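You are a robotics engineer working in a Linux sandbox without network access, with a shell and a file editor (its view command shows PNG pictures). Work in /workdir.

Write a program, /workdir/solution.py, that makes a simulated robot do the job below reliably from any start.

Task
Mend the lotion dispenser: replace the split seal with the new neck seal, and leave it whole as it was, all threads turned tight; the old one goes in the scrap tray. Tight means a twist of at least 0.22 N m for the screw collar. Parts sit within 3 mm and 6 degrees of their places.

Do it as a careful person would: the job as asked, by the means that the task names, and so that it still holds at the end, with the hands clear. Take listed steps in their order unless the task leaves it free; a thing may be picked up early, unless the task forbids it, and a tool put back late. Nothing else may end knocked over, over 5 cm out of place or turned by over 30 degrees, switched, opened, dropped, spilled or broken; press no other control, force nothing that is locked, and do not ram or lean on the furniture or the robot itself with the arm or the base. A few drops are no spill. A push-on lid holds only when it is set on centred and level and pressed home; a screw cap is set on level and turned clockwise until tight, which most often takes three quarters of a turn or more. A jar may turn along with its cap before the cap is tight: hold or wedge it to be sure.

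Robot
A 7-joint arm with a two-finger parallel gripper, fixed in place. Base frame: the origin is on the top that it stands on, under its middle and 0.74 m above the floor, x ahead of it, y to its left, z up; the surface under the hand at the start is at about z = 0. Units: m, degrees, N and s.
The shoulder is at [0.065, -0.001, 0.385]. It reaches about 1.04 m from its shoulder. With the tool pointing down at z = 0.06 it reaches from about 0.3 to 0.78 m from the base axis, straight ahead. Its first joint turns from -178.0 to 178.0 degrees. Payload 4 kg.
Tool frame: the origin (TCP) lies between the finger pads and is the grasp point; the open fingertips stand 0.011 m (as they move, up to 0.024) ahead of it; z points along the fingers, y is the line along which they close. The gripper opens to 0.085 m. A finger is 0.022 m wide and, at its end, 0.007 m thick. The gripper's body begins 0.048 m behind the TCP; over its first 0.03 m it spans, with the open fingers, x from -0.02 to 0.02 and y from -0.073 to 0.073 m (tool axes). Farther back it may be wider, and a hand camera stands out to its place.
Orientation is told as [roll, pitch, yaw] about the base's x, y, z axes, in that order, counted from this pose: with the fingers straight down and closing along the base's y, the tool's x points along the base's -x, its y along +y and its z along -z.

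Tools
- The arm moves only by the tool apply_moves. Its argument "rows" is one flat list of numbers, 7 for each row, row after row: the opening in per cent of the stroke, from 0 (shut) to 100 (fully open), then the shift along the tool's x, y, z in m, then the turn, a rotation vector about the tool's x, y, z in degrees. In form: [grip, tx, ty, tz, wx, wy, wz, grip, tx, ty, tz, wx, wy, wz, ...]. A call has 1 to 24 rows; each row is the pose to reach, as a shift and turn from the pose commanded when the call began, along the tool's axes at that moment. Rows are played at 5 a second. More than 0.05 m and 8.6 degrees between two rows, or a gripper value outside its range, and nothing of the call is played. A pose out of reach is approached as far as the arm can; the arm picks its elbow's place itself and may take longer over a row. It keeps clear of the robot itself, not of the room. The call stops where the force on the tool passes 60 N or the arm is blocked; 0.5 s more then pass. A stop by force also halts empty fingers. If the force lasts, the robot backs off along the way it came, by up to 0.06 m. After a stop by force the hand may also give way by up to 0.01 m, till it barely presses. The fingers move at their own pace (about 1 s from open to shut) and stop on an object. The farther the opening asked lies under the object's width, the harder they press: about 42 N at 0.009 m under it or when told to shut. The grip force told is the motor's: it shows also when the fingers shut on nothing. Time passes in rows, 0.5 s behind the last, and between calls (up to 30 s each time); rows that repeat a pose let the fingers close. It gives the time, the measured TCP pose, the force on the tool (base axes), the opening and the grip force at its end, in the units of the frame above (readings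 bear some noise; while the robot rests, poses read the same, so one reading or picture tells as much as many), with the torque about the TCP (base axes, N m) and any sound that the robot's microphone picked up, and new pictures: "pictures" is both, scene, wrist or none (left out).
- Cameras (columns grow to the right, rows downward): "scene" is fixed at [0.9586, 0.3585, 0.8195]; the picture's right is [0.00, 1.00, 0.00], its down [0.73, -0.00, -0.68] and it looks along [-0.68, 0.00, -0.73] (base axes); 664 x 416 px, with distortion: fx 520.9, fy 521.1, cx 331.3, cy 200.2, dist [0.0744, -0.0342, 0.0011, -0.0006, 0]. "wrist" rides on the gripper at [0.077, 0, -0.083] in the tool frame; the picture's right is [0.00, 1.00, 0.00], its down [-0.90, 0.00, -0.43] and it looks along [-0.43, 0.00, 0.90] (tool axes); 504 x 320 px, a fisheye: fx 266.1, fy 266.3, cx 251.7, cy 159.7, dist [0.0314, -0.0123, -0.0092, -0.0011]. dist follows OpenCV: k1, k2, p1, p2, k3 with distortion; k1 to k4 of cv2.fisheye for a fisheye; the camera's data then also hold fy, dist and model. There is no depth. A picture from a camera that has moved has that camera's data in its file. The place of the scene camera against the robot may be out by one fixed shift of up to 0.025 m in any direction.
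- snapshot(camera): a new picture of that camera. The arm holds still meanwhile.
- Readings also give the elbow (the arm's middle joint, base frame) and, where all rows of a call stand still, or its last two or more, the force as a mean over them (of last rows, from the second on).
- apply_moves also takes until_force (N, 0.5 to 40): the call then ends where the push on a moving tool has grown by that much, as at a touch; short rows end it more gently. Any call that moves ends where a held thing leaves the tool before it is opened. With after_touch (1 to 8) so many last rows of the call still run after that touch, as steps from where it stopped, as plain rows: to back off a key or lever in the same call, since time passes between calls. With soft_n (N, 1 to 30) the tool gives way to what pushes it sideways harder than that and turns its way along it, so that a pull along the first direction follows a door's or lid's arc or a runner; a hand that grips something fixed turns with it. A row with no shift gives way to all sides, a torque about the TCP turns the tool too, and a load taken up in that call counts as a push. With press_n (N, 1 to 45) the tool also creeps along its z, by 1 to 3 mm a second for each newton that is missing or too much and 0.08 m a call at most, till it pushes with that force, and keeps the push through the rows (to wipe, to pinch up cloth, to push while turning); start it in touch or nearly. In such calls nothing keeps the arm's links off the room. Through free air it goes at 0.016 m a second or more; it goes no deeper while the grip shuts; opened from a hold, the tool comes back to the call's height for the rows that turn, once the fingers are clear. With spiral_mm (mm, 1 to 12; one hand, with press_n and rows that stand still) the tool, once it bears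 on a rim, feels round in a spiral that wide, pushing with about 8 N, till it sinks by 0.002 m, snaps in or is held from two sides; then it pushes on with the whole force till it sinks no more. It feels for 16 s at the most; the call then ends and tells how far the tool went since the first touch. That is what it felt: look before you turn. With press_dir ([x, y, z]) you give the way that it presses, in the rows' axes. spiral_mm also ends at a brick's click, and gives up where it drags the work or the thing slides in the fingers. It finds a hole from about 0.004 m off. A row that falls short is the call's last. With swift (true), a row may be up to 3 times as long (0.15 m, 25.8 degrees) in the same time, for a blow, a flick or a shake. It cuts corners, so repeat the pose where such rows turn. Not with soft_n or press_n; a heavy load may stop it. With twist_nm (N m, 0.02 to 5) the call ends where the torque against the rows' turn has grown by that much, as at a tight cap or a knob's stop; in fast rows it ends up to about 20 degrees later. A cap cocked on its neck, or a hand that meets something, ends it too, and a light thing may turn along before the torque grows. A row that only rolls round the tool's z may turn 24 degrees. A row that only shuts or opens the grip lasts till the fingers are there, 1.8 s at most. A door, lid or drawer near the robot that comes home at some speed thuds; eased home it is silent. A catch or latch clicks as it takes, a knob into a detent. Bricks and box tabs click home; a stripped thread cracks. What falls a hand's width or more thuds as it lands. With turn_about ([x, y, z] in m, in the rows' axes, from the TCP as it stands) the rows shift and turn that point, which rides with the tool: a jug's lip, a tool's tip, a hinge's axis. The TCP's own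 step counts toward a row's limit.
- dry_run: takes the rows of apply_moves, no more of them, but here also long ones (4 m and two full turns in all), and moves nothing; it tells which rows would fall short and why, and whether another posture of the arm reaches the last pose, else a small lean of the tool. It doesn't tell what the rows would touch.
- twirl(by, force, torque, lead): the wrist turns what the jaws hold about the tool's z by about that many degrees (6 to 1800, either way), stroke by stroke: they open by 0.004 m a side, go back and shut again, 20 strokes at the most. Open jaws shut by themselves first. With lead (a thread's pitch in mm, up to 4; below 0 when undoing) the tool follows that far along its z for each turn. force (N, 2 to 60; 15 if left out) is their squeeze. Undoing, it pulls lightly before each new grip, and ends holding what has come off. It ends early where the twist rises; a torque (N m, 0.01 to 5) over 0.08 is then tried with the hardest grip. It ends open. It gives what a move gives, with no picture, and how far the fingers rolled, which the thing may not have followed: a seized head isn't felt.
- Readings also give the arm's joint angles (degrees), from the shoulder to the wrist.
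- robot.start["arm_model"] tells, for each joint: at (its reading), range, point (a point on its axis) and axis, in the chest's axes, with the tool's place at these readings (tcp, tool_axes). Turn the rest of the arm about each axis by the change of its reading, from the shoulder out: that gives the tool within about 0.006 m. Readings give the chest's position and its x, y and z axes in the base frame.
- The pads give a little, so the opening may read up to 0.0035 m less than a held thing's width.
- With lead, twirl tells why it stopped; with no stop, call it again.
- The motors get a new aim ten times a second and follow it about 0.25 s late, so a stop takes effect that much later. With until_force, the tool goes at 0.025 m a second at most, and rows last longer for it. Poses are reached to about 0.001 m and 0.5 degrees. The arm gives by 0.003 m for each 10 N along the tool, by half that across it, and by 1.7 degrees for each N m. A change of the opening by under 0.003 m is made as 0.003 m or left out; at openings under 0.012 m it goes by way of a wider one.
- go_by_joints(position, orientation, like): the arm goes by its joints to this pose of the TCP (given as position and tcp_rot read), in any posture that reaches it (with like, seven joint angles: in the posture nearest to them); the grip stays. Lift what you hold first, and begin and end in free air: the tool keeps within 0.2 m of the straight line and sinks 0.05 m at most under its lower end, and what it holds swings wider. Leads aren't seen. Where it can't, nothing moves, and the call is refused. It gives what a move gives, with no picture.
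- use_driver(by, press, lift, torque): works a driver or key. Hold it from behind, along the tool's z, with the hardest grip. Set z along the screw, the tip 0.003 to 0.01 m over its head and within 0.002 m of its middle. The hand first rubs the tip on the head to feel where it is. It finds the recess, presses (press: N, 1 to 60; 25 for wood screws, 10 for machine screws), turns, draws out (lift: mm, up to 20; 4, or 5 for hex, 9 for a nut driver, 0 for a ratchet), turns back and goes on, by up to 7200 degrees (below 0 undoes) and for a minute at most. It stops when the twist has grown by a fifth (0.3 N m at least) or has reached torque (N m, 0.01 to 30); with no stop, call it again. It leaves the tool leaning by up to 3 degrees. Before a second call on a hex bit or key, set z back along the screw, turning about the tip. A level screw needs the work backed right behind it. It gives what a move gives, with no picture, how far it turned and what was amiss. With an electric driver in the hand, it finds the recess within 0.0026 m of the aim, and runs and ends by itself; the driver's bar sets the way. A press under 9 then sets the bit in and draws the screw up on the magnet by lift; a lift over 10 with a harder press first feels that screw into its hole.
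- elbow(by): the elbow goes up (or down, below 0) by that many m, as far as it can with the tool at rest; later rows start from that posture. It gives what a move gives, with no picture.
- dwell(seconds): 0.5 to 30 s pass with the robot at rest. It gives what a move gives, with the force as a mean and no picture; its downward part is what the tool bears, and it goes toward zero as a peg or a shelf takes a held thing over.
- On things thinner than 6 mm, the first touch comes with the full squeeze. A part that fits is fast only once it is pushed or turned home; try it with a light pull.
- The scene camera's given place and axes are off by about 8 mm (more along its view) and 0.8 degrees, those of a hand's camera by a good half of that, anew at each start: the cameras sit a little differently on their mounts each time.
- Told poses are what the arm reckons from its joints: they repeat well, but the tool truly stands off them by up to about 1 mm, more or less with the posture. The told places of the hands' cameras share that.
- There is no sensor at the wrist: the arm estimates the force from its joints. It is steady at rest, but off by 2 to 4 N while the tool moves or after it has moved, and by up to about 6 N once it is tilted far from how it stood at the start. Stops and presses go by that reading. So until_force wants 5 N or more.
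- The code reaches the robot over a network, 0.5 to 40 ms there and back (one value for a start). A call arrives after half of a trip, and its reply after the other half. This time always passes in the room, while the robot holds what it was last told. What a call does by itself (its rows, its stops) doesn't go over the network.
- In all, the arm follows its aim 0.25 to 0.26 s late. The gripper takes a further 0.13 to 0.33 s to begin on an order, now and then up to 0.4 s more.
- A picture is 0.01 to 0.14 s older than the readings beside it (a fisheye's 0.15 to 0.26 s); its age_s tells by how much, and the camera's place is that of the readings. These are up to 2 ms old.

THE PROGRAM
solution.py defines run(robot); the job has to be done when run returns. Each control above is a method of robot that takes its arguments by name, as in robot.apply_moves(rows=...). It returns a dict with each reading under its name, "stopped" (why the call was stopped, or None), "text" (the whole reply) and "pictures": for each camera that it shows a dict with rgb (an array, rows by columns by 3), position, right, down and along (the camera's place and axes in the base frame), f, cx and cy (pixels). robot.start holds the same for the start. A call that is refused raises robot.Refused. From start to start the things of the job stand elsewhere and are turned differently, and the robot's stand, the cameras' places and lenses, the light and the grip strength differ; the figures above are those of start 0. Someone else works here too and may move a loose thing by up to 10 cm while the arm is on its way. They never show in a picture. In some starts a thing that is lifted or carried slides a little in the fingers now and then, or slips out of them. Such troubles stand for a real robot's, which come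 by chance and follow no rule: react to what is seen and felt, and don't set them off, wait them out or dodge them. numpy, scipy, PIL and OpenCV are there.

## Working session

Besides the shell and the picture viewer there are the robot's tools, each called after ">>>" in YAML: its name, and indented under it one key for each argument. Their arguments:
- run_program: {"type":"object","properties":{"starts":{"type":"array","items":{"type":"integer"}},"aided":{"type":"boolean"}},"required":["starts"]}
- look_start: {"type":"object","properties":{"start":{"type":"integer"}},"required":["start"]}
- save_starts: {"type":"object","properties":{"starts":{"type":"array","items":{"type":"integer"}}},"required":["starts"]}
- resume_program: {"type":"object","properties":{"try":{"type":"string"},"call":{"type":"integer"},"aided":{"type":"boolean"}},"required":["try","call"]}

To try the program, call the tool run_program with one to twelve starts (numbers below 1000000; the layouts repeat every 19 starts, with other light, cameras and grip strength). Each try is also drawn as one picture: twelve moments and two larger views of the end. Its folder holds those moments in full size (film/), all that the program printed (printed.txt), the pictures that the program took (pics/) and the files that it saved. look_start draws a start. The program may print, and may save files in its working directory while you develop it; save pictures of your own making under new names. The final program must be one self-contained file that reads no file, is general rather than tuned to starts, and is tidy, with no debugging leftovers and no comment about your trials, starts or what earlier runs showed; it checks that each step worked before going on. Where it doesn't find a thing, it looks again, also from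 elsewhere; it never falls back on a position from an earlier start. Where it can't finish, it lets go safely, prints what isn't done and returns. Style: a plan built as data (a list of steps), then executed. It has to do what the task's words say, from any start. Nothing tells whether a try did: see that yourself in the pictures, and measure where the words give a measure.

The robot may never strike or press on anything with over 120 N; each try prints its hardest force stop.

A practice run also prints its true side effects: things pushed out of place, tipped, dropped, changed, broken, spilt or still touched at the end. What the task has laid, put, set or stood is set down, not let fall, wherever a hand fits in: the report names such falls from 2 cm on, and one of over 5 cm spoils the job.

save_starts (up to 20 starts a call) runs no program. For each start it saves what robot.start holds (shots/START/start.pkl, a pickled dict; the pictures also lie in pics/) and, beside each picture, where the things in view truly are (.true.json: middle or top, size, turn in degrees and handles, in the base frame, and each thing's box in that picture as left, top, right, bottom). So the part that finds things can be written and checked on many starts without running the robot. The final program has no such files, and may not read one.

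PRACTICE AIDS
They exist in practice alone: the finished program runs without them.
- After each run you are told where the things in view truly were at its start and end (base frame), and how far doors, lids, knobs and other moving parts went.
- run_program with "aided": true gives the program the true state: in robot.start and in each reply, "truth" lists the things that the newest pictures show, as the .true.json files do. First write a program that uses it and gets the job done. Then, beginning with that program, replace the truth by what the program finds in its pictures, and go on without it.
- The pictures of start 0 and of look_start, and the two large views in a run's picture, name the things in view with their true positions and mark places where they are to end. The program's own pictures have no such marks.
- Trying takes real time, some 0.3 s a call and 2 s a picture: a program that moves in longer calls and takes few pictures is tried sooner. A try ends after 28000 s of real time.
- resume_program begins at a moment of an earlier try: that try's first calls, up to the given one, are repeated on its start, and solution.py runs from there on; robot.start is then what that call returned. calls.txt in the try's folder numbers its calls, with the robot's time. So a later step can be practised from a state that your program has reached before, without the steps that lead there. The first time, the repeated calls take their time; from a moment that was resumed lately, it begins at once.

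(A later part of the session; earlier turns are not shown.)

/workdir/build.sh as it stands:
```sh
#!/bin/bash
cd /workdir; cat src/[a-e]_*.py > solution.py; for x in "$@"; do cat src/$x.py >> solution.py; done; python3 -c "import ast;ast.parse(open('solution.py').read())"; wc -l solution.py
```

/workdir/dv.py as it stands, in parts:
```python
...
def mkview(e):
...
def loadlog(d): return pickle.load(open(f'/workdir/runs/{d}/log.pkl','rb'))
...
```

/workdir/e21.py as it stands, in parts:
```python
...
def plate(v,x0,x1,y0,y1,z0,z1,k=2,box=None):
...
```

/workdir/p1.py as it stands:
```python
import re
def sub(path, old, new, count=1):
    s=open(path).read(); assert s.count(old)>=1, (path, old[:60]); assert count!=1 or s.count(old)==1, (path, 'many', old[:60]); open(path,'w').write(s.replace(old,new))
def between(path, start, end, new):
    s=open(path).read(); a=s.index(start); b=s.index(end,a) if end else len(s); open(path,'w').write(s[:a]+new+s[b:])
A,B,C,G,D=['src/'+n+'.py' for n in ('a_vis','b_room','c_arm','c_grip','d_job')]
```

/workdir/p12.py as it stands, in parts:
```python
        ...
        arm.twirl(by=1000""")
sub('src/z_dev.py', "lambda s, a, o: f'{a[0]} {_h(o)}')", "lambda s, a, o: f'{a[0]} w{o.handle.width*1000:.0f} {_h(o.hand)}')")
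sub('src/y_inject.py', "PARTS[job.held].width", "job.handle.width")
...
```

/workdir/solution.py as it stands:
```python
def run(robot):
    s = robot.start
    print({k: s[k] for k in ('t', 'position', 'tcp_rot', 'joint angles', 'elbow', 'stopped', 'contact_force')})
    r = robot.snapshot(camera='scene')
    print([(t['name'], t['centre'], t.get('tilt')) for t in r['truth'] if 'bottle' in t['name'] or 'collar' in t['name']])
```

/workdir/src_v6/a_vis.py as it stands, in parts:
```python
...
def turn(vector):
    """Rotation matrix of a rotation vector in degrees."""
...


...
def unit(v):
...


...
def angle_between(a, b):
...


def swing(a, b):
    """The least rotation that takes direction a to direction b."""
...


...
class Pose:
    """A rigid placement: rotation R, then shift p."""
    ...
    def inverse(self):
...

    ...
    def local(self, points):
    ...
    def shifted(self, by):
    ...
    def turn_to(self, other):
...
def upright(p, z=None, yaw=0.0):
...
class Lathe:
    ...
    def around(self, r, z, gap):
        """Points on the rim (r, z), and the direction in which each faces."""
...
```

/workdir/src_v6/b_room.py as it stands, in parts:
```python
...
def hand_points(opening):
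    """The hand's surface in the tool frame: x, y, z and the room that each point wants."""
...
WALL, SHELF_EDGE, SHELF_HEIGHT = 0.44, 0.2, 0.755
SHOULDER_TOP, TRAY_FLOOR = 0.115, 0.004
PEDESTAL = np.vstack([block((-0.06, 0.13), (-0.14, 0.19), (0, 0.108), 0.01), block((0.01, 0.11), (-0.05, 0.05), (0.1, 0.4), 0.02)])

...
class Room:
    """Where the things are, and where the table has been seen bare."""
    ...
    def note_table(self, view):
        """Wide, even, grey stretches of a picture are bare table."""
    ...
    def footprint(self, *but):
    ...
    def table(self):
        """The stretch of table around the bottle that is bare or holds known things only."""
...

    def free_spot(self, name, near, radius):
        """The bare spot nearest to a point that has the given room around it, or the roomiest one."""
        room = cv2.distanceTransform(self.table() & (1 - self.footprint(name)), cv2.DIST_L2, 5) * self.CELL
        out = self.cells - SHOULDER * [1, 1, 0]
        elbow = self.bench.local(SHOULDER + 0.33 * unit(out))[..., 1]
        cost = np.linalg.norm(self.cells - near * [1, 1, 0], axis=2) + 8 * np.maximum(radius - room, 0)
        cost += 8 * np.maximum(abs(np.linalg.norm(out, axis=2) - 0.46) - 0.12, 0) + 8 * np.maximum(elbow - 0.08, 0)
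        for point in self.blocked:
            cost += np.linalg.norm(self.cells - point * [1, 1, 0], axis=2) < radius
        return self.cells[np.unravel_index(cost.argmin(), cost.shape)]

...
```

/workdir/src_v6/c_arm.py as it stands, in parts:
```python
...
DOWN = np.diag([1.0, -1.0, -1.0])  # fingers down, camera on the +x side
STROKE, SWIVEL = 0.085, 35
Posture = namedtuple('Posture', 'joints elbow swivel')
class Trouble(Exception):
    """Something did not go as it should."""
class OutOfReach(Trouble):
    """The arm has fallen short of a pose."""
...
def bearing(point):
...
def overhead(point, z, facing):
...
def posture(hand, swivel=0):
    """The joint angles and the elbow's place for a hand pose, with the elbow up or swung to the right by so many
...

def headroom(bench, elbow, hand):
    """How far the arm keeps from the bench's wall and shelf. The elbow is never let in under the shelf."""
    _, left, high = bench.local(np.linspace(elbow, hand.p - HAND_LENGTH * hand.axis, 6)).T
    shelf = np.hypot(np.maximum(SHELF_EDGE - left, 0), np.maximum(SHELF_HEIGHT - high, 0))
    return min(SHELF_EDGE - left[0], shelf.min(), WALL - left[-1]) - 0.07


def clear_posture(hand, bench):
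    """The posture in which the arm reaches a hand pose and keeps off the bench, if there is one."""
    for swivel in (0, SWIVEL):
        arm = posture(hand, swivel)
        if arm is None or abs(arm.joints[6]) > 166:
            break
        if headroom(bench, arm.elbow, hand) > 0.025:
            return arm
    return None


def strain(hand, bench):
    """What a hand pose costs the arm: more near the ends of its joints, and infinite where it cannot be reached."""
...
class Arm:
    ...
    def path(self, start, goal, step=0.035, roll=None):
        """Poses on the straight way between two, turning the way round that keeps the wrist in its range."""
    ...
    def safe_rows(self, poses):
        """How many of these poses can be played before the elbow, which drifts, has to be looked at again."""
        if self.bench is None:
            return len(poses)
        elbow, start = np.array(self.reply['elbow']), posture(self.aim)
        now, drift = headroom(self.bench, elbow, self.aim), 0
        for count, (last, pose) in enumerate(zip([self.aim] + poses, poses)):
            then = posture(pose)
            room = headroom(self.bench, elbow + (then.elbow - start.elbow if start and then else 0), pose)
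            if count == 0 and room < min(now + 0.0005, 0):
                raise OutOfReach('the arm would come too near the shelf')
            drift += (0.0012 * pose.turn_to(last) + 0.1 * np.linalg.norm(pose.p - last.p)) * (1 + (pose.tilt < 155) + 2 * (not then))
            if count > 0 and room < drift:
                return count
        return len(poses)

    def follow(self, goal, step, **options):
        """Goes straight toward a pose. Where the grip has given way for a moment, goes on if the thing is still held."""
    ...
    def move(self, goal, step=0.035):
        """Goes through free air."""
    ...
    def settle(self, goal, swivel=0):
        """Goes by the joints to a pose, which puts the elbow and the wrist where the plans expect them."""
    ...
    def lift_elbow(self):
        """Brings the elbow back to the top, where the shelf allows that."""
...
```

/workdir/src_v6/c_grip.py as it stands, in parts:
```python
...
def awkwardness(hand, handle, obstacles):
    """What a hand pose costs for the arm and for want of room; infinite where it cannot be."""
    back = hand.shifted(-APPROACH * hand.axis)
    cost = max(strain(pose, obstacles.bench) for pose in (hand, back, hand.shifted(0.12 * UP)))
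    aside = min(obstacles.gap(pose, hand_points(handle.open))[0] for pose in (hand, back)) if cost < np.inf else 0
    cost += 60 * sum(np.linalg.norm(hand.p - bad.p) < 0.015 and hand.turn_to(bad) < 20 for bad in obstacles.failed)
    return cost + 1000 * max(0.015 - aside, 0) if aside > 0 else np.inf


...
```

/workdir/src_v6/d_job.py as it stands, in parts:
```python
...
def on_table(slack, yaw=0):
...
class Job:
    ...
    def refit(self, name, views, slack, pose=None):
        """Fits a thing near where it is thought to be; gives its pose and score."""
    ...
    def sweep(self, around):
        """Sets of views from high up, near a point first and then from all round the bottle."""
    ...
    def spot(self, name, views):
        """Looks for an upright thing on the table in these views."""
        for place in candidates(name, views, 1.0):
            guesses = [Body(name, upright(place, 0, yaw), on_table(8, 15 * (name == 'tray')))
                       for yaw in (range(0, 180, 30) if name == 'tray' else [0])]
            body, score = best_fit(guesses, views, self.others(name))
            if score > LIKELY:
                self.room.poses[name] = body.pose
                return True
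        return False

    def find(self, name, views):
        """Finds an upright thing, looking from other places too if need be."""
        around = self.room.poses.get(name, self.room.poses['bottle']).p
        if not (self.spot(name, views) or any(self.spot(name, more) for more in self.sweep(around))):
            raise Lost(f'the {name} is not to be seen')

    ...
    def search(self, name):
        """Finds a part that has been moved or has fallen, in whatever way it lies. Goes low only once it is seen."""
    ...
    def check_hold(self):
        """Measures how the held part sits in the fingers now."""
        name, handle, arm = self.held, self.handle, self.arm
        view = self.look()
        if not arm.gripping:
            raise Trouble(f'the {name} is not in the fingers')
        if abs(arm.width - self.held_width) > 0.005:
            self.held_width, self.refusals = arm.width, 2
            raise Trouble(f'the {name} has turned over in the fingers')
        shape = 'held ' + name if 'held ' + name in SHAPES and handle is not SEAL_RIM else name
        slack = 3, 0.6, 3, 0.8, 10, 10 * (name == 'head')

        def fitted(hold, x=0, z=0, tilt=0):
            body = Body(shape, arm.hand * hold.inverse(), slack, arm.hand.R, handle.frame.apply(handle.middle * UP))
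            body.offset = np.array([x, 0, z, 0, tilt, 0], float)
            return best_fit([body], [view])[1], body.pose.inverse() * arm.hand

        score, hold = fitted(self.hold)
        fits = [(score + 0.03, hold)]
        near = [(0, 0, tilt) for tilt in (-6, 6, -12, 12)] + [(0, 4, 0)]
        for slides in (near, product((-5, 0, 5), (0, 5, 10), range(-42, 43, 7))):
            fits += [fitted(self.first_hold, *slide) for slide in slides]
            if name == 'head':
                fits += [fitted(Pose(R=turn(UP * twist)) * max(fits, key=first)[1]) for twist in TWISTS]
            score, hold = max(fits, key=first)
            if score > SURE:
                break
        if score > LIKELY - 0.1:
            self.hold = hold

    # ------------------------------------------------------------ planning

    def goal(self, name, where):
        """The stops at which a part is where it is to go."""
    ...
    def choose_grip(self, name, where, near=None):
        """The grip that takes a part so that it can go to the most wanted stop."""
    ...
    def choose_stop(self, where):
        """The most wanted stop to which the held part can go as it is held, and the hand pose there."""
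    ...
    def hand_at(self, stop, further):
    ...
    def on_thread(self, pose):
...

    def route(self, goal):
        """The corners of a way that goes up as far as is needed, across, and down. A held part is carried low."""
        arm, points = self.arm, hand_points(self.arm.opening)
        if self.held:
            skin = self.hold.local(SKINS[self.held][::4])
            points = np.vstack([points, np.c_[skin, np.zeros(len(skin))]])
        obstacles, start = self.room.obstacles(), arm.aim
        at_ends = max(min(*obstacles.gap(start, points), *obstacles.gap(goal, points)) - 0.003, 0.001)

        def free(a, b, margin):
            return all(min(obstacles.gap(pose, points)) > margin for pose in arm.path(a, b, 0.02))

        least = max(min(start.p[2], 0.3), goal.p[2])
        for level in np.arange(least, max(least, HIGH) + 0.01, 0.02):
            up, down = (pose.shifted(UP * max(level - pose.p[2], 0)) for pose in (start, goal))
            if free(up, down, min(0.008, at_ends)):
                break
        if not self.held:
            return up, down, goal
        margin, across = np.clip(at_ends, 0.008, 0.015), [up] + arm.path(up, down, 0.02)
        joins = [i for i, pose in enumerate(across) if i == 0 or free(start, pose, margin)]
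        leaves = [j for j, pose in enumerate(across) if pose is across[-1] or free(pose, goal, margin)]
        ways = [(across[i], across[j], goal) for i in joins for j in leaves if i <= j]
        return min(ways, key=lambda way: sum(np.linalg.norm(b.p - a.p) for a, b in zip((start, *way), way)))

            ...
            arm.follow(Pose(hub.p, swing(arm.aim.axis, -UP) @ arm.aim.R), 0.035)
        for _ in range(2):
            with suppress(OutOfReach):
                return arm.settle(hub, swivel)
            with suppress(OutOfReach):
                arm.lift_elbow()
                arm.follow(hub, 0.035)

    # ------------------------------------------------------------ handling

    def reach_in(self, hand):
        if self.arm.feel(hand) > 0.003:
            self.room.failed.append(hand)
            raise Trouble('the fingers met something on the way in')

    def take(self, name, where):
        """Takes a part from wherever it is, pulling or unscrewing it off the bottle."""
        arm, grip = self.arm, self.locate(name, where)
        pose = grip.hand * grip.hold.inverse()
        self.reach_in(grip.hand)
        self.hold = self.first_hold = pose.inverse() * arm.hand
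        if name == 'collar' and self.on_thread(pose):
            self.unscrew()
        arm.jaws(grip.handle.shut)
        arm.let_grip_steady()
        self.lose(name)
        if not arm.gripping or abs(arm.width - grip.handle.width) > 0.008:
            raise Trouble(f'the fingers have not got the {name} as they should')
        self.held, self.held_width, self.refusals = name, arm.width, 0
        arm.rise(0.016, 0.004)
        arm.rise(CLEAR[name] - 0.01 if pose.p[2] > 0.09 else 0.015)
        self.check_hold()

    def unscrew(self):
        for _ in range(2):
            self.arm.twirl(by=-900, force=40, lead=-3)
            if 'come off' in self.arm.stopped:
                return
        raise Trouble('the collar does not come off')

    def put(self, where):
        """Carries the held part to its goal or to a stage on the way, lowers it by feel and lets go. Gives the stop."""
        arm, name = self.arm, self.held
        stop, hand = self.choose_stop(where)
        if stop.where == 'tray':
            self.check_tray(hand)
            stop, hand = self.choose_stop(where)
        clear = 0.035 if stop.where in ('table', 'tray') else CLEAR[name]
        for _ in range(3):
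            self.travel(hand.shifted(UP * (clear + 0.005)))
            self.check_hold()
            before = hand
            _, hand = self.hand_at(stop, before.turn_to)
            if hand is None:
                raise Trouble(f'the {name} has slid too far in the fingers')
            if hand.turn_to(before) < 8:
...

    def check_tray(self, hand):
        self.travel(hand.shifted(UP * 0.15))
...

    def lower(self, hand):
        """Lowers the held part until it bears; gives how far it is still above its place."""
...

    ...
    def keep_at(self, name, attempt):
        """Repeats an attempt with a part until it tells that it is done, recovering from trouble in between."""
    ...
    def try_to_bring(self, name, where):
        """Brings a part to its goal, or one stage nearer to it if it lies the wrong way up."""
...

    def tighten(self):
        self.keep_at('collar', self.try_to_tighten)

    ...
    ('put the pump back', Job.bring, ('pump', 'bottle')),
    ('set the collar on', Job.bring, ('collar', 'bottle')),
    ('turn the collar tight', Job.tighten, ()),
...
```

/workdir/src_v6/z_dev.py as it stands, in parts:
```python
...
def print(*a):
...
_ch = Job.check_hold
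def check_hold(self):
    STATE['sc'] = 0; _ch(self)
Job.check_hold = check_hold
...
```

```bash
cd /workdir && cat > p19.py <<'E'
from p1 import *
# shelf rule, post
sub(C, '''def headroom(bench, elbow, hand):
    """How far the arm keeps from the bench's wall and shelf. The elbow is never let in under the shelf."""
    _, left, high = bench.local(np.linspace(elbow, hand.p - HAND_LENGTH * hand.axis, 6)).T
    shelf = np.hypot(np.maximum(SHELF_EDGE - left, 0), np.maximum(SHELF_HEIGHT - high, 0))
    return min(SHELF_EDGE - left[0], shelf.min(), WALL - left[-1]) - 0.07
''', '''def headroom(bench, elbow, hand, rising=False):
    """How far the arm keeps from the bench's wall and shelf. Except on the way up, the elbow stays out from under it."""
    _, left, high = bench.local(np.linspace(elbow, hand.p - HAND_LENGTH * hand.axis, 6)).T
    shelf = np.hypot(np.maximum(SHELF_EDGE - left, 0), np.maximum(SHELF_HEIGHT - high, 0))
    return min(np.inf if rising else SHELF_EDGE - left[0], shelf.min(), WALL - left[-1]) - 0.07


def post_room(elbow, hand):
    """How far the arm keeps from the post on the robot's own plate."""
    wrist = hand.p - HAND_LENGTH * hand.axis
    links = np.linspace([SHOULDER, elbow, wrist], [elbow, wrist, hand.p], 8)
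    return np.linalg.norm(links[..., :2] - POST, axis=-1).min() - 0.095
''')
sub(C, "if headroom(bench, arm.elbow, hand) > 0.025:", "if headroom(bench, arm.elbow, hand) > 0.025 and post_room(arm.elbow, hand) > 0:")
sub(C, "STROKE, SWIVEL = 0.085, 35", "STROKE, SWIVEL, POST = 0.085, 35, (-0.067, 0.16)")
between(C, "        elbow, start = np.array(self.reply['elbow'])", "            if count > 0 and room < drift", '''        elbow, start, way = np.array(self.reply['elbow']), posture(self.aim), poses[-1].p - self.aim.p
        rising = way[2] > 0.95 * np.linalg.norm(way)
        now, drift = headroom(self.bench, elbow, self.aim, rising), 0
        for count, (last, pose) in enumerate(zip([self.aim] + poses, poses)):
            then = posture(pose)
            room = headroom(self.bench, elbow + (then.elbow - start.elbow if start and then else 0), pose, rising)
            if count == 0 and room < min(now + 0.0005, 0):
                raise OutOfReach('the arm would come too near the shelf')
            haste = 1 + (pose.tilt < 155) + 2 * (not then)
            drift += haste * (0.0012 * pose.turn_to(last) + 0.1 * np.linalg.norm(pose.p - last.p))
''')
# a grip that failed twice is given up
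sub(G, '''    cost += 60 * sum(np.linalg.norm(hand.p - bad.p) < 0.015 and hand.turn_to(bad) < 20 for bad in obstacles.failed)
    return cost + 1000 * max(0.015 - aside, 0) if aside > 0 else np.inf''',
'''    failures = sum(np.linalg.norm(hand.p - bad.p) < 0.015 and hand.turn_to(bad) < 20 for bad in obstacles.failed)
    return cost + 60 * failures + 1000 * max(0.015 - aside, 0) if aside > 0 and failures < 2 else np.inf''')
between(D, "    def route(self, goal):", "    # ------------------------------------------------------------ handling", '''    def gauge(self):
        """Gives a measure of the room that the hand, with what it holds, has at a pose."""
        points, obstacles = hand_points(self.arm.opening), self.room.obstacles()
        if self.held:
            skin = self.hold.local(SKINS[self.held][::4])
            points = np.vstack([points, np.c_[skin, np.zeros(len(skin))]])
        return lambda pose: min(obstacles.gap(pose, points))

    def route(self, goal):
        """The corners of a way that goes up as far as is needed, across, and down. A held part is carried low."""
        arm, start, gap = self.arm, self.arm.aim, self.gauge()
        at_ends = max(min(gap(start), gap(goal)) - 0.003, 0.001)

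        def free(a, b, margin):
            return all(gap(pose) > margin for pose in arm.path(a, b, 0.02))

        least = max(min(start.p[2], 0.3), goal.p[2])
        for level in np.arange(least, max(least, HIGH) + 0.01, 0.02):
            up, down = (pose.shifted(UP * max(level - pose.p[2], 0)) for pose in (start, goal))
            if free(up, down, min(0.008, at_ends)):
                break
        if not self.held:
            return up, down, goal
        margin, across = np.clip(at_ends, 0.008, 0.015), [up] + arm.path(up, down, 0.02)
        joins = [i for i, pose in enumerate(across) if i == 0 or free(start, pose, margin)]
        leaves = [j for j, pose in enumerate(across) if pose is across[-1] or free(pose, goal, margin)]
        ways = [(across[i], across[j], goal) for i in joins for j in leaves if i <= j]
        return min(ways, key=lambda way: sum(np.linalg.norm(b.p - a.p) for a, b in zip((start, *way), way)))

    def travel(self, goal):
        """Goes to a pose, gently if a part is held. Where the arm gets cramped on the way, goes again in another posture."""
        step = 0.02 if self.held else 0.035
        with suppress(OutOfReach):
            for pose in self.route(goal):
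                self.arm.move(pose, step)
            return
        wanted = clear_posture(goal, self.room.bench)
        self.change_posture(wanted.swivel if wanted and self.arm.fell_short else SWIVEL)
        for pose in self.route(goal):
            self.arm.move(pose, step)

    def change_posture(self, swivel):
        """Goes high over the bottle and untwists the arm there. A move by the joints swings wide, so none is made low down."""
        arm, bottle, gap = self.arm, self.room.poses['bottle'].p, self.gauge()
        hub = overhead(bottle, HIGH + 0.04, bearing(bottle))
        for attempt in range(3):
            with suppress(OutOfReach):
                arm.follow(arm.aim.shifted(UP * max(hub.p[2] - arm.aim.p[2], 0)), 0.035)
            over = hub if attempt else Pose(hub.p, swing(arm.aim.axis, -UP) @ arm.aim.R)
            if min(map(gap, arm.path(arm.aim, over, 0.02))) > min(gap(arm.aim) - 0.003, 0.008):
                with suppress(OutOfReach):
                    arm.follow(over, 0.035)
            if arm.hand.p[2] > (0.37 if self.held == 'pump' else 0.28):
                with suppress(OutOfReach):
                    return arm.settle(hub, swivel)
            with suppress(OutOfReach):
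                arm.lift_elbow()

''')
# tray: look at it from the low approach
sub(D, '''        if stop.where == 'tray':
            self.check_tray(hand)
            stop, hand = self.choose_stop(where)
        clear''', "        clear")
sub(D, '''            self.check_hold()
            before = hand
            _, hand = self.hand_at(stop, before.turn_to)
            if hand is None:
                raise Trouble(f'the {name} has slid too far in the fingers')
            if hand.turn_to(before) < 8:
                break
''', '''            view, before = self.check_hold(), hand
            if stop.where == 'tray':
                stop = self.follow_tray(stop, view)
            _, hand = self.hand_at(stop, before.turn_to)
            if hand is None:
                raise Trouble(f'the {name} has slid too far in the fingers')
            if hand.turn_to(before) < 8 and np.linalg.norm(hand.p - before.p) < 0.015:
                break
''')
between(D, "    def check_tray(self, hand):", "    def lower(", '''    def follow_tray(self, stop, view):
        """Sees where the tray is now, and moves a stop in it along."""
        poses, before = self.room.poses, self.room.poses['tray']
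        pose, score = self.refit('tray', [view], on_table(8, 8))
        if score > SURE:
            poses['tray'] = pose
        else:
            self.find('tray', [])
        return stop._replace(pose=stop.pose.shifted(poses['tray'].p - before.p))

''')
sub(D, '''        """Measures how the held part sits in the fingers now."""''', '''        """Measures how the held part sits in the fingers now. Gives the view."""''')
sub(D, '''        if score > LIKELY - 0.1:
            self.hold = hold
''', '''        if score > LIKELY - 0.1:
            self.hold = hold
        return view
''')
sub(D, "if not (self.spot(name, views) or any(self.spot(name, more) for more in self.sweep(around))):", "if not (views and self.spot(name, views) or any(self.spot(name, more) for more in self.sweep(around))):")
sub(D, "def find(self, name, views):", "def find(self, name, views=()):")
sub(D, "self.find('tray', [])", "self.find('tray')")
# collar that has fallen onto its thread
sub(D, '''    def tighten(self):
''', '''    def set_collar_on(self):
        self.keep_at('collar', lambda: self.collar_is_on() or self.try_to_bring('collar', 'bottle'))

    def collar_is_on(self):
        """A collar that has slipped may have come down level on its thread."""
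        if self.held:
            return False
        if 'collar' not in self.room.poses:
            self.search('collar')
        return self.on_thread(self.room.poses['collar']) and self.room.poses['collar'].tilt < 4

    def tighten(self):
''')
sub(D, "('set the collar on', Job.bring, ('collar', 'bottle')),", "('set the collar on', Job.set_collar_on, ()),")
sub('src/z_dev.py', "    STATE['sc'] = 0; _ch(self)", "    STATE['sc'] = 0; return _ch(self)")
E
python3 p19.py && ./build.sh && cat dv.py && cat > e46.py <<'E'
# tray refit from the low view, with right and wrong priors
from dv import *
class FakeArm(Arm):
    def __init__(s): pass
rng=np.random.default_rng(0)
for run in sys.argv[1:]:
    log=loadlog(run); es=[e for e in log if e['tag'].startswith('old seal tra') and e['tag'].endswith('check_hold') and e['p'][2]<0.1 and e['held']]
    if not es: continue
    e=es[-1]; v=mkview(e); job=Job.__new__(Job); job.room=room=Room(); job.held=e['held']; job.hold=Pose(*e['hold']); job.arm=FakeArm(); job.arm.hand=Pose(e['p'],e['R'])
    room.poses={n:Pose(*p) for n,p in e['poses'].items()}; true=room.poses['tray']; out=[]
    for d in (0,0.005,0.01,0.02,0.03,0.05,0.1):
        prior=true.shifted(turn(UP*rng.uniform(0,360))@X*d)
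        p,s=job.refit('tray',[v],on_table(8,8),prior); out.append(f'{s:.2f}/{np.linalg.norm(p.p-true.p)*1000:.0f}')
    print(run,*out)
E
python3 e46.py $(ls runs | grep -E '^03[46]_')
```

```text
1877 solution.py
import pickle, glob, sys, time
for _p in sorted(glob.glob('/workdir/src/[a-e]_*.py')): exec(open(_p).read())
from mont import montage as _montage
def montage(ims, cols, out='v/m.png', scale=1): _montage(ims, cols, out, scale)
NAME={'pump head':'head','screw collar':'collar','lotion pump':'pump','split seal':'old seal','neck seal':'new seal'}
def r1(x,k=1): return np.round(np.array(x,float),k).tolist()
def centre_of(name, pose):
    s = SKINS[name]; return pose.apply((s.min(0) + s.max(0)) / 2 if name != 'head' else np.array([0.0195, 0, 0.011]))
def mkview(e):
    cam=Camera(); cam.grey=e['grey']
    if e['cam']=='wrist': cam.mount=Pose(*e['mount'])
    v=View(e['pic'],cam,Pose(e['p'],e['R']) if e['cam']=='wrist' else None,e['width']); v.rgb=e['pic']['rgb']
    if cam.grey is None: v.learn_grey()
    v.truth={NAME.get(t['name'],t['name']):t for t in e.get('truth') or []}; v.tag=e['tag']; v.held=e['held']; v.hold=Pose(*e['hold']) if e['hold'] else None
    v.poses={n:Pose(*p) for n,p in e['poses'].items()}; return v
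def loadlog(d): return pickle.load(open(f'/workdir/runs/{d}/log.pkl','rb'))
def draw(v,bodies,k=4,box=None,pad=12,size=None,only=None,text=None):
    tr=[Trace(v,b,bodies) for b in bodies if only is None or b.name in only]
    if box is None:
        px=np.vstack([t.pixels for t in tr]+[np.zeros((0,2))]); box=np.r_[np.maximum(px.min(0)-pad,0),px.max(0)+pad].astype(int) if len(px) else np.r_[0,0,504,320]
    box=np.array(box)
    im=v.rgb[box[1]:box[3],box[0]:box[2],::-1]
    if size: k=min(size[0]/im.shape[1],size[1]/im.shape[0])
    im=cv2.resize(im,None,fx=k,fy=k,interpolation=cv2.INTER_CUBIC)
    for t in tr:
        for p,o in zip(t.pixels,t.outline):
            cv2.circle(im,tuple(np.round(((p-box[:2]+0.5)*k-0.5)*16).astype(int)),14,(255,0,255) if o else (0,255,255),-1,cv2.LINE_AA,4)
    cv2.putText(im,text or getattr(v,'tag',''),(2,12),0,0.45,(255,255,0),1)
    return im
034_start306 0.98/1 0.98/1 0.42/7 0.00/17 0.42/31 0.02/48 0.00/98
034_start307 0.53/0 0.41/1 0.40/8 0.04/20 0.02/29 0.00/48 0.00/101
034_start308 0.74/0 0.74/0 0.34/8 0.08/15 0.16/31 0.03/46 0.01/104
034_start309 0.95/0 0.95/0 0.65/2 0.33/19 0.17/33 0.04/53 0.00/98
034_start311 0.95/1 0.86/1 0.33/3 0.33/19 0.23/29 0.04/49 0.02/103
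034_start312 0.96/1 0.91/1 0.02/7 0.00/18 0.01/31 0.00/50 0.00/99
034_start313 1.00/1 0.99/1 0.49/8 0.16/19 0.00/28 0.00/51 0.00/101
034_start314 0.57/1 0.70/1 0.29/8 0.04/18 0.12/29 0.08/51 0.01/100
034_start315 0.49/1 0.69/1 0.03/7 0.10/18 0.07/32 0.00/51 0.00/103
034_start316 0.95/1 0.95/1 0.49/5 0.01/19 0.01/32 0.03/50 0.01/103
034_start317 0.71/1 0.71/1 0.31/6 0.37/18 0.09/32 0.04/50 0.00/104
036_start318 0.74/1 0.74/1 0.33/8 0.00/19 0.02/30 0.01/50 0.01/101
036_start319 0.66/1 0.67/1 0.69/2 0.01/17 0.00/30 0.00/50 0.00/102
036_start320 0.70/1 0.70/1 0.34/6 0.03/20 0.01/32 0.02/51 0.00/98
036_start321 0.68/0 0.66/1 0.15/8 0.01/18 0.00/28 0.02/48 0.00/98
036_start322 0.94/1 0.59/1 0.41/4 0.01/16 0.01/30 0.05/51 0.00/101
036_start323 0.96/1 0.95/1 0.48/4 0.01/19 0.21/31 0.01/53 0.04/98
036_start324 0.97/1 0.93/1 0.71/1 0.01/19 0.02/30 0.14/47 0.00/97
036_start325 0.99/0 0.98/0 0.41/8 0.01/20 0.36/32 0.08/50 0.00/96
036_start326 0.65/0 0.71/1 0.37/8 0.01/15 0.16/29 0.05/51 0.00/98
036_start327 0.66/1 0.55/1 0.20/9 0.01/21 0.00/30 0.03/48 0.00/103
036_start328 0.95/0 0.95/0 0.42/10 0.00/16 0.25/29 0.00/47 0.00/108
036_start329 0.63/2 0.63/2 0.31/5 0.00/17 0.01/29 0.01/47 0.00/102
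```

```bash
cd /workdir && python3 - <<'E'
from p1 import *
sub(D, """        if score > SURE:
            poses['tray'] = pose""", """        if score > LIKELY:
            poses['tray'] = pose""")
sub(B, """        for point in self.blocked:""", """        cost += EDGE_SHYNESS * np.maximum(-self.bench.local(self.cells)[..., 1] - 0.04, 0)
        for point in self.blocked:""")
sub(B, "SHOULDER_TOP, TRAY_FLOOR = 0.115, 0.004", "SHOULDER_TOP, TRAY_FLOOR = 0.115, 0.004\nEDGE_SHYNESS = 0.5")
E
cat > e47.py <<'E'
from dv import *
import dv
seen=set()
for run in sys.argv[1:]:
    log=loadlog(run); V=[mkview(e) for e in log[:7]]
    room=Room()
    for v in V[:6]: v.camera=V[6].camera; room.note_table(v)
    room.bench=V[6].poses['nest']; key=tuple(np.round(np.r_[room.bench.p[:2],V[6].poses['tray'].p[:2]]*30))
    if key in seen: continue
    seen.add(key); out=[]
    for k in (0,0.4,0.8,1.5):
        dv.EDGE_SHYNESS=k; room.poses=dict(V[6].poses); o=[]
        for name in ('head','collar'):
            p=room.free_spot(name,room.poses['bottle'].p,0.095); room.poses[name]=upright(p); o.append('%4d %4d'%tuple(room.bench.local(p)[:2]*1000))
        out.append(' ;'.join(o))
    print(run[-3:],'v%.2f'%(room.bench.R[:,1]@room.bench.p),' | '.join(out))
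E
python3 e47.py $(ls runs | grep -E '^03[46]_')
```

```text
306 v0.00    0 -165 ;-119 -149 |    0 -165 ;-144 -132 |   -6 -165 ;-144 -132 | -144 -132 ; -42  142
307 v0.06    1 -164 ; -21  164 |  -21  164 ;   1 -164 |  -21  164 ;   1 -164 |  -21  164 ;-127  143
308 v0.11  -45 -165 ; 174  -44 |  174  -44 ; -45 -165 |  174  -44 ; -20  149 |  174  -44 ; -20  149Traceback (most recent call last):
  File "/workdir/e47.py", line 8, in <module>
    room.bench=V[6].poses['nest']; key=tuple(np.round(np.r_[room.bench.p[:2],V[6].poses['tray'].p[:2]]*30))
                                                                             ~~~~~~~~~~^^^^^^^^
KeyError: 'tray'
```

```bash
cd /workdir && python3 - <<'E'
s=open('e47.py').read()
s=s.replace("room.bench=V[6].poses['nest']; key","P={n:Pose(*p) for n,p in next(e for e in log if e['tag'].startswith('head'))['poses'].items()}; room.bench=P['nest']; key").replace("V[6].poses","P")
open('e47.py','w').write(s)
E
python3 e47.py $(ls runs | grep -E '^03[46]_')
```

```text
306 v0.00    0 -165 ;-119 -149 |    0 -165 ;-144 -132 |   -6 -165 ;-144 -132 | -144 -132 ; -42  142
307 v0.06    1 -164 ; -21  164 |  -21  164 ;   1 -164 |  -21  164 ;   1 -164 |  -21  164 ;-127  143
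308 v0.11  -45 -165 ; 174  -44 |  174  -44 ; -45 -165 |  174  -44 ; -20  149 |  174  -44 ; -20  149
309 v0.16   -2 -165 ; -80  164 |  -80  164 ;  -2 -165 |  -80  164 ;-187  130 |  -80  164 ;-187  130
310 v0.00   -1 -164 ;-106 -193 |   -6 -164 ; 181   68 |  181   68 ;  -6 -164 |  181   68 ;  -6 -164
311 v0.06    2 -164 ; -86 -230 |    2 -164 ; -86 -230 |    2 -164 ; 140  106 |  140  106 ;   2 -164
312 v0.11    2 -164 ;  53 -263 |    2 -164 ;  28  151 |    2 -164 ;  28  151 |   28  151 ;   2 -164
313 v0.26    0 -165 ;-113 -151 | -118  149 ;   0 -165 | -118  149 ;-224  113 | -118  149 ;-224  113
314 v0.11  -34 -165 ; 160  -90 |  -34 -165 ; 160  -90 |  -34 -165 ; 160  -90 |  160  -90 ; 149   39
315 v0.16    0 -164 ; -26  165 |  -26  165 ;-141  135 |  -26  165 ;-141  135 |  -26  165 ;-141  135
316 v0.21    2 -166 ;-119  151 | -119  151 ;   2 -166 | -119  151 ;-225  115 | -119  151 ;-225  115
317 v0.01  -55 -163 ;  68 -234 |  -55 -163 ;  83 -229 |  -55 -163 ; 159 -125 |  -55 -163 ; 159 -125
318 v0.06    0 -165 ; -89 -230 |    0 -165 ; -89 -230 |    0 -165 ;  20  134 |    0 -165 ;  20  134
319 v0.01    1 -165 ;-103 -195 |    1 -165 ; 159   85 |  159   85 ;   1 -165 |  159   85 ;   1 -165
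320 v0.11    0 -164 ; 211   39 |    0 -164 ; 211   39 |  211   39 ;   0 -164 |  211   39 ;   0 -164
321 v0.06    4 -165 ; -26  166 |  -26  166 ;   4 -165 |  -26  166 ;   4 -165 |  -26  166 ;-146  130
322 v0.21    1 -165 ; -50  164 |  -50  164 ;-155  128 |  -50  164 ;-155  128 |  -50  164 ;-155  128
323 v0.01    3 -166 ; -98 -205 |    3 -166 ; -98 -205 |    3 -166 ; 162   43 |  162   43 ;   3 -166
324 v0.16  -25 -165 ; -60  164 |  -60  164 ;-165  129 |  -60  164 ;-165  129 |  -60  164 ;-165  129
327 v0.11  -44 -164 ; 174  -47 |  174  -47 ; -44 -164 |  174  -47 ; -44 -164 |  174  -47 ; -27  151
```

```bash
cd /workdir && python3 - <<'E'
from p1 import *
between(B, "    def free_spot(self, name, near, radius):", "        for point in self.blocked:", '''    def free_spot(self, name, near, radius):
        """A bare spot near a point: with the given room around it, in easy reach, and well in from the table's open edge."""
        room = cv2.distanceTransform(self.table() & (1 - self.footprint(name)), cv2.DIST_L2, 5) * self.CELL
        out = self.cells - SHOULDER * [1, 1, 0]
        elbow = self.bench.local(SHOULDER + 0.33 * unit(out))[..., 1]
        post = np.linalg.norm((SHOULDER + 0.17 * unit(out))[..., :2] - POST, axis=2)
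        wants = radius - room, abs(np.linalg.norm(out, axis=2) - 0.46) - 0.12, elbow - 0.08, 0.11 - post
        cost = np.linalg.norm(self.cells - near * [1, 1, 0], axis=2) + 8 * np.maximum(wants, 0).sum(0)
        cost += 0.8 * np.maximum(-self.bench.local(self.cells)[..., 1] - 0.04, 0)
''')
sub(B, "\nEDGE_SHYNESS = 0.5", "")
E
cat > e47.py <<'E'
from dv import *
seen=set()
for run in sys.argv[1:]:
    log=loadlog(run); V=[mkview(e) for e in log[:7]]
    job=Job.__new__(Job); job.room=room=Room(); job.held=None; job.spout_turn=0
    for v in V[:6]: v.camera=V[6].camera; room.note_table(v)
    P={n:Pose(*p) for n,p in next(e for e in log if e['tag'].startswith('head'))['poses'].items()}; room.bench=P['nest']; room.poses=P; o=[]
    for name in ('head','collar'):
        g=job.choose_grip(name,'table'); job.held=name; job.hold=g.hold; job.handle=g.handle; del P[name]
        st,h=job.choose_stop('table'); job.held=None; P[name]=job.room.poses[name]=upright(st.pose.p,0,(h*g.hold.inverse()).yaw)
        o.append('%4d %4d'%tuple(room.bench.local(st.pose.p)[:2]*1000)+f' tilt {st.pose.tilt:.0f} lean {angle_between(h.axis,-UP):.0f} strain {strain(h,room.bench):.0f} gap {room.around(name,st.pose).gap(h,hand_points(g.handle.open))[0]*1000:.0f}')
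    for name,where in (('pump','stand'),('new seal','bottle')):
        g=job.choose_grip(name,where); o.append(f'{name} {angle_between(g.hand.axis,-UP):.0f} {g.cost:.0f}')
        if name=='pump': P['pump']=upright(P['stand'].p,STAND_TOP); del P['old seal']
    print(run[-3:],'v%.2f'%(room.bench.R[:,1]@room.bench.p),' | '.join(o))
E
python3 e47.py $(ls runs | grep -E '^03[46]_')
```

```text
306 v0.00   -6 -165 tilt 0 lean 0 strain 0 gap 36 | -144 -132 tilt 0 lean 0 strain 0 gap 33 | pump 0 0 | new seal 0 0
307 v0.06  -21  164 tilt 0 lean 0 strain 4 gap 20 |    1 -164 tilt 0 lean 0 strain 0 gap 29 | pump 0 0 | new seal 0 0
308 v0.11  174  -44 tilt 0 lean 0 strain 0 gap 52 |  -20  149 tilt 0 lean 0 strain 0 gap 18 | pump 5 20 | new seal 0 0
309 v0.16  -80  164 tilt 0 lean 0 strain 5 gap 19 | -187  130 tilt 0 lean 0 strain 0 gap 46 | pump 0 0 | new seal 5 15
310 v0.00  181   68 tilt 0 lean 0 strain 0 gap 24 |   -6 -164 tilt 0 lean 0 strain 0 gap 29 | pump 10 33 | new seal 0 0
311 v0.06    2 -164 tilt 0 lean 0 strain 0 gap 25 |  140  106 tilt 0 lean 0 strain 6 gap 16 | pump 10 26 | new seal 0 0
312 v0.11    2 -164 tilt 0 lean 0 strain 0 gap 27 |   28  151 tilt 0 lean 0 strain 9 gap 15 | pump 15 47 | new seal 0 0
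313 v0.26 -103  156 tilt 0 lean 0 strain 0 gap 16 | -142 -130 tilt 0 lean 0 strain 0 gap 21 | pump 0 0 | new seal 0 0
314 v0.11  -34 -165 tilt 0 lean 0 strain 0 gap 28 |  160  -90 tilt 0 lean 0 strain 0 gap 52 | pump 5 20 | new seal 0 0
315 v0.16  -26  165 tilt 0 lean 0 strain 5 gap 9 | -141  135 tilt 0 lean 0 strain 0 gap 40 | pump 0 0 | new seal 0 0
316 v0.21 -119  151 tilt 0 lean 0 strain 3 gap 15 |    2 -166 tilt 0 lean 0 strain 0 gap 32 | pump 0 0 | new seal 0 7
317 v0.01  -55 -163 tilt 0 lean 0 strain 0 gap 23 |  159 -125 tilt 0 lean 0 strain 0 gap 25 | pump 10 32 | new seal 0 3
318 v0.06    0 -165 tilt 0 lean 0 strain 0 gap 26 |   20  134 tilt 0 lean 0 strain 2 gap 0 | pump 10 25 | new seal 0 0
319 v0.01  159   85 tilt 0 lean 0 strain 2 gap 16 |    1 -165 tilt 0 lean 0 strain 0 gap 30 | pump 10 33 | new seal 0 0
320 v0.11  211   39 tilt 0 lean 0 strain 0 gap 52 |    0 -164 tilt 0 lean 0 strain 0 gap 29 | pump 15 49 | new seal 0 1
321 v0.06  -26  166 tilt 0 lean 0 strain 4 gap 14 |    4 -165 tilt 0 lean 0 strain 0 gap 31 | pump 0 0 | new seal 0 0
322 v0.21  -50  164 tilt 0 lean 0 strain 0 gap 26 | -155  128 tilt 0 lean 0 strain 0 gap 45 | pump 0 0 | new seal 0 0
323 v0.01    3 -166 tilt 0 lean 0 strain 0 gap 37 |  162   43 tilt 0 lean 0 strain 0 gap 33 | pump 5 22 | new seal 0 0
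324 v0.16  -60  164 tilt 0 lean 0 strain 5 gap 9 | -165  129 tilt 0 lean 0 strain 0 gap 48 | pump 0 0 | new seal 0 2
325 v0.01    3 -164 tilt 0 lean 0 strain 0 gap 36 | -145 -130 tilt 0 lean 0 strain 0 gap 31 | pump 0 0 | new seal 0 0
326 v0.06  -20  166 tilt 0 lean 0 strain 4 gap 16 |    2 -165 tilt 0 lean 0 strain 0 gap 30 | pump 0 0 | new seal 0 0
327 v0.11  174  -47 tilt 0 lean 0 strain 0 gap 52 |  -44 -164 tilt 0 lean 0 strain 0 gap 29 | pump 5 20 | new seal 0 0
328 v0.17  -81  166 tilt 0 lean 0 strain 5 gap 17 | -187  130 tilt 0 lean 0 strain 0 gap 47 | pump 0 0 | new seal 5 15
329 v0.01  169   65 tilt 0 lean 0 strain 0 gap 26 |    1 -165 tilt 0 lean 0 strain 0 gap 30 | pump 10 33 | new seal 0 0
```

```bash
cd /workdir && python3 - <<'E'
from p1 import *
between(B, "    def free_spot(self, name, near, radius):", "        for point in self.blocked:", '''    def free_spot(self, name, near, radius):
        """A bare spot near a point: with the given room around it, in easy reach, and well in from the table's open edge."""
        room, inward = (cv2.distanceTransform(mask, cv2.DIST_L2, 5) * self.CELL
                        for mask in (self.table() & (1 - self.footprint(name)), self.table()))
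        out, left = self.cells - SHOULDER * [1, 1, 0], self.bench.local(self.cells)[..., 1]
        elbow = self.bench.local(SHOULDER + 0.33 * unit(out))[..., 1]
        post = np.linalg.norm((SHOULDER + 0.17 * unit(out))[..., :2] - POST, axis=2)
        wants = 2 * (radius - room), 0.125 - inward, abs(np.linalg.norm(out, axis=2) - 0.46) - 0.12, elbow - 0.075, 0.11 - post
        cost = np.linalg.norm(self.cells - near * [1, 1, 0], axis=2) + 8 * np.maximum(wants, 0).sum(0)
        cost += 0.8 * np.maximum(-left - 0.04, 0)
''')
E
python3 e47.py $(ls runs | grep -E '^03[46]_') | sed 's/tilt 0 lean 0//g'
```

```text
306 v0.00   -6 -165  strain 0 gap 36 | -144 -132  strain 0 gap 33 | pump 0 0 | new seal 0 0
307 v0.06  -42  164  strain 1 gap 18 |    1 -164  strain 0 gap 29 | pump 0 0 | new seal 0 0
308 v0.11  174  -44  strain 0 gap 52 |  -45 -165  strain 0 gap 31 | pump 5 20 | new seal 0 0
309 v0.16 -112  154  strain 0 gap 20 |   -2 -165  strain 0 gap 31 | pump 0 0 | new seal 5 15
310 v0.00   -6 -164  strain 0 gap 24 | -111 -203  strain 0 gap 49 | pump 10 33 | new seal 0 0
311 v0.06    2 -164  strain 0 gap 25 |  -86 -230  strain 0 gap 42 | pump 10 26 | new seal 0 0
312 v0.11    2 -164  strain 0 gap 27 |  -21  165  strain 35 gap 32 | pump 15 47 | new seal 0 0
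313 v0.26 -111  156  strain 0 gap 18 | -142 -130  strain 0 gap 21 | pump 0 0 | new seal 0 0
314 v0.11  -34 -165  strain 0 gap 28 |  155  -50  strain 0 gap 51 | pump 5 20 | new seal 0 0
315 v0.16  -56  165  strain 0 gap 23 | -161  130  strain 0 gap 50 | pump 0 0 | new seal 0 0
316 v0.21 -147  129  strain 0 gap 27 |    2 -166  strain 0 gap 32 | pump 0 0 | new seal 0 7
317 v0.01  -55 -163  strain 0 gap 23 |   73 -239  strain 0 gap 52 | pump 10 32 | new seal 0 3
318 v0.06    0 -165  strain 0 gap 26 |  -89 -230  strain 0 gap 42 | pump 10 25 | new seal 0 0
319 v0.01    1 -165  strain 0 gap 24 | -103 -195  strain 0 gap 50 | pump 10 33 | new seal 0 0
320 v0.11    0 -164  strain 0 gap 27 |  241   13  strain 0 gap 52 | pump 15 49 | new seal 0 1
321 v0.06  -54  166  strain 0 gap 16 |    4 -165  strain 0 gap 31 | pump 0 0 | new seal 0 0
322 v0.21  -50  164  strain 0 gap 26 | -155  128  strain 0 gap 45 | pump 0 0 | new seal 0 0
323 v0.01    3 -166  strain 0 gap 37 |  -98 -205  strain 0 gap 52 | pump 5 22 | new seal 0 0
324 v0.16  -90  164  strain 0 gap 21 |  -25 -165  strain 0 gap 32 | pump 0 0 | new seal 0 2
325 v0.01    3 -164  strain 0 gap 36 | -145 -130  strain 0 gap 31 | pump 0 0 | new seal 0 0
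326 v0.06  -48  166  strain 0 gap 16 |    2 -165  strain 0 gap 30 | pump 0 0 | new seal 0 0
327 v0.11  174  -47  strain 0 gap 52 |  -44 -164  strain 0 gap 29 | pump 5 20 | new seal 0 0
328 v0.17 -113  155  strain 0 gap 21 |    0 -164  strain 0 gap 30 | pump 0 0 | new seal 5 15
329 v0.01    1 -165  strain 0 gap 24 | -102 -196  strain 0 gap 50 | pump 10 33 | new seal 0 0
```

```bash
cd /workdir && python3 - <<'E'
from p1 import *
between(B, "    def free_spot(self, name, near, radius):", "        for point in self.blocked:", '''    def free_spot(self, name, near, radius):
        """A bare spot near a point: with room around it, in easy reach, and well in from the table's open edge."""
        tall = self.footprint('head', 'collar', 'old seal', 'new seal', 'tray', name)
        to_tall, to_any, to_edge = (cv2.distanceTransform(mask, cv2.DIST_L2, 5) * self.CELL
                                    for mask in (1 - tall, 1 - self.footprint(name), self.table()))
        out, left = self.cells - SHOULDER * [1, 1, 0], self.bench.local(self.cells)[..., 1]
        elbow = self.bench.local(SHOULDER + 0.33 * unit(out))[..., 1]
        to_post = np.linalg.norm((SHOULDER + 0.17 * unit(out))[..., :2] - POST, axis=2)
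        lacks = [2 * (radius - to_tall), 2 * (radius - 0.022 - to_any), 0.125 - to_edge, 0.11 - to_post, elbow - 0.075,
                 abs(np.linalg.norm(out, axis=2) - 0.46) - 0.12, 0.1 * (-0.04 - left)]
        cost = np.linalg.norm(self.cells - near * [1, 1, 0], axis=2) + 8 * np.maximum(lacks, 0).sum(0)
''')
E
python3 e47.py $(ls runs | grep -E '^03[46]_') | sed 's/tilt 0 lean 0//g'
```

```text
306 v0.00   -6 -165  strain 0 gap 36 | -144 -132  strain 0 gap 33 | pump 0 0 | new seal 0 0
307 v0.06  -42  164  strain 1 gap 18 |    1 -164  strain 0 gap 29 | pump 0 0 | new seal 0 0
308 v0.11  174  -14  strain 0 gap 46 |  -20 -165  strain 0 gap 30 | pump 5 20 | new seal 0 0
309 v0.16 -112  154  strain 0 gap 20 | -197  126  strain 0 gap 41 | pump 0 0 | new seal 5 15
310 v0.00   -6 -164  strain 0 gap 24 |  -91 -178  strain 0 gap 40 | pump 10 33 | new seal 0 0
311 v0.06    2 -164  strain 0 gap 25 |  -76 -200  strain 0 gap 33 | pump 10 26 | new seal 0 0
312 v0.11    2 -164  strain 0 gap 27 |  108 -227  strain 0 gap 26 | pump 15 47 | new seal 0 0
313 v0.26 -111  156  strain 0 gap 18 | -142 -130  strain 0 gap 21 | pump 0 0 | new seal 0 0
314 v0.11  -14 -165  strain 0 gap 28 |  155  -45  strain 0 gap 51 | pump 5 20 | new seal 0 0
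315 v0.16  -56  165  strain 0 gap 23 | -141  135  strain 0 gap 40 | pump 0 0 | new seal 0 0
316 v0.21 -147  129  strain 0 gap 27 |    2 -166  strain 0 gap 32 | pump 0 0 | new seal 0 7
317 v0.01  -35 -163  strain 0 gap 23 | -111 -213  strain 0 gap 22 | pump 10 32 | new seal 0 3
318 v0.06    0 -165  strain 0 gap 26 |  -79 -200  strain 0 gap 33 | pump 10 25 | new seal 0 0
319 v0.01    1 -165  strain 0 gap 24 |  -88 -170  strain 0 gap 42 | pump 10 33 | new seal 0 0
320 v0.11  215    8  strain 0 gap 42 |    0 -164  strain 0 gap 29 | pump 15 49 | new seal 0 1
321 v0.06  -54  166  strain 0 gap 16 |    4 -165  strain 0 gap 31 | pump 0 0 | new seal 0 0
322 v0.21  -50  164  strain 0 gap 26 | -135  143  strain 0 gap 41 | pump 0 0 | new seal 0 0
323 v0.01    3 -166  strain 0 gap 37 |  -84 -170  strain 0 gap 43 | pump 5 22 | new seal 0 0
324 v0.16  -90  164  strain 0 gap 21 | -170  129  strain 0 gap 47 | pump 0 0 | new seal 0 2
325 v0.01    3 -164  strain 0 gap 36 | -145 -130  strain 0 gap 31 | pump 0 0 | new seal 0 0
326 v0.06  -48  166  strain 0 gap 16 |    2 -165  strain 0 gap 30 | pump 0 0 | new seal 0 0
327 v0.11  174  -17  strain 0 gap 47 |  -14 -163  strain 0 gap 28 | pump 5 20 | new seal 0 0
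328 v0.17 -113  155  strain 0 gap 21 | -197  126  strain 0 gap 42 | pump 0 0 | new seal 5 15
329 v0.01    1 -165  strain 0 gap 24 |  -88 -171  strain 0 gap 43 | pump 10 33 | new seal 0 0
```

```bash
cd /workdir && ./build.sh z_dev y_inject
```

```text
1991 solution.py
```

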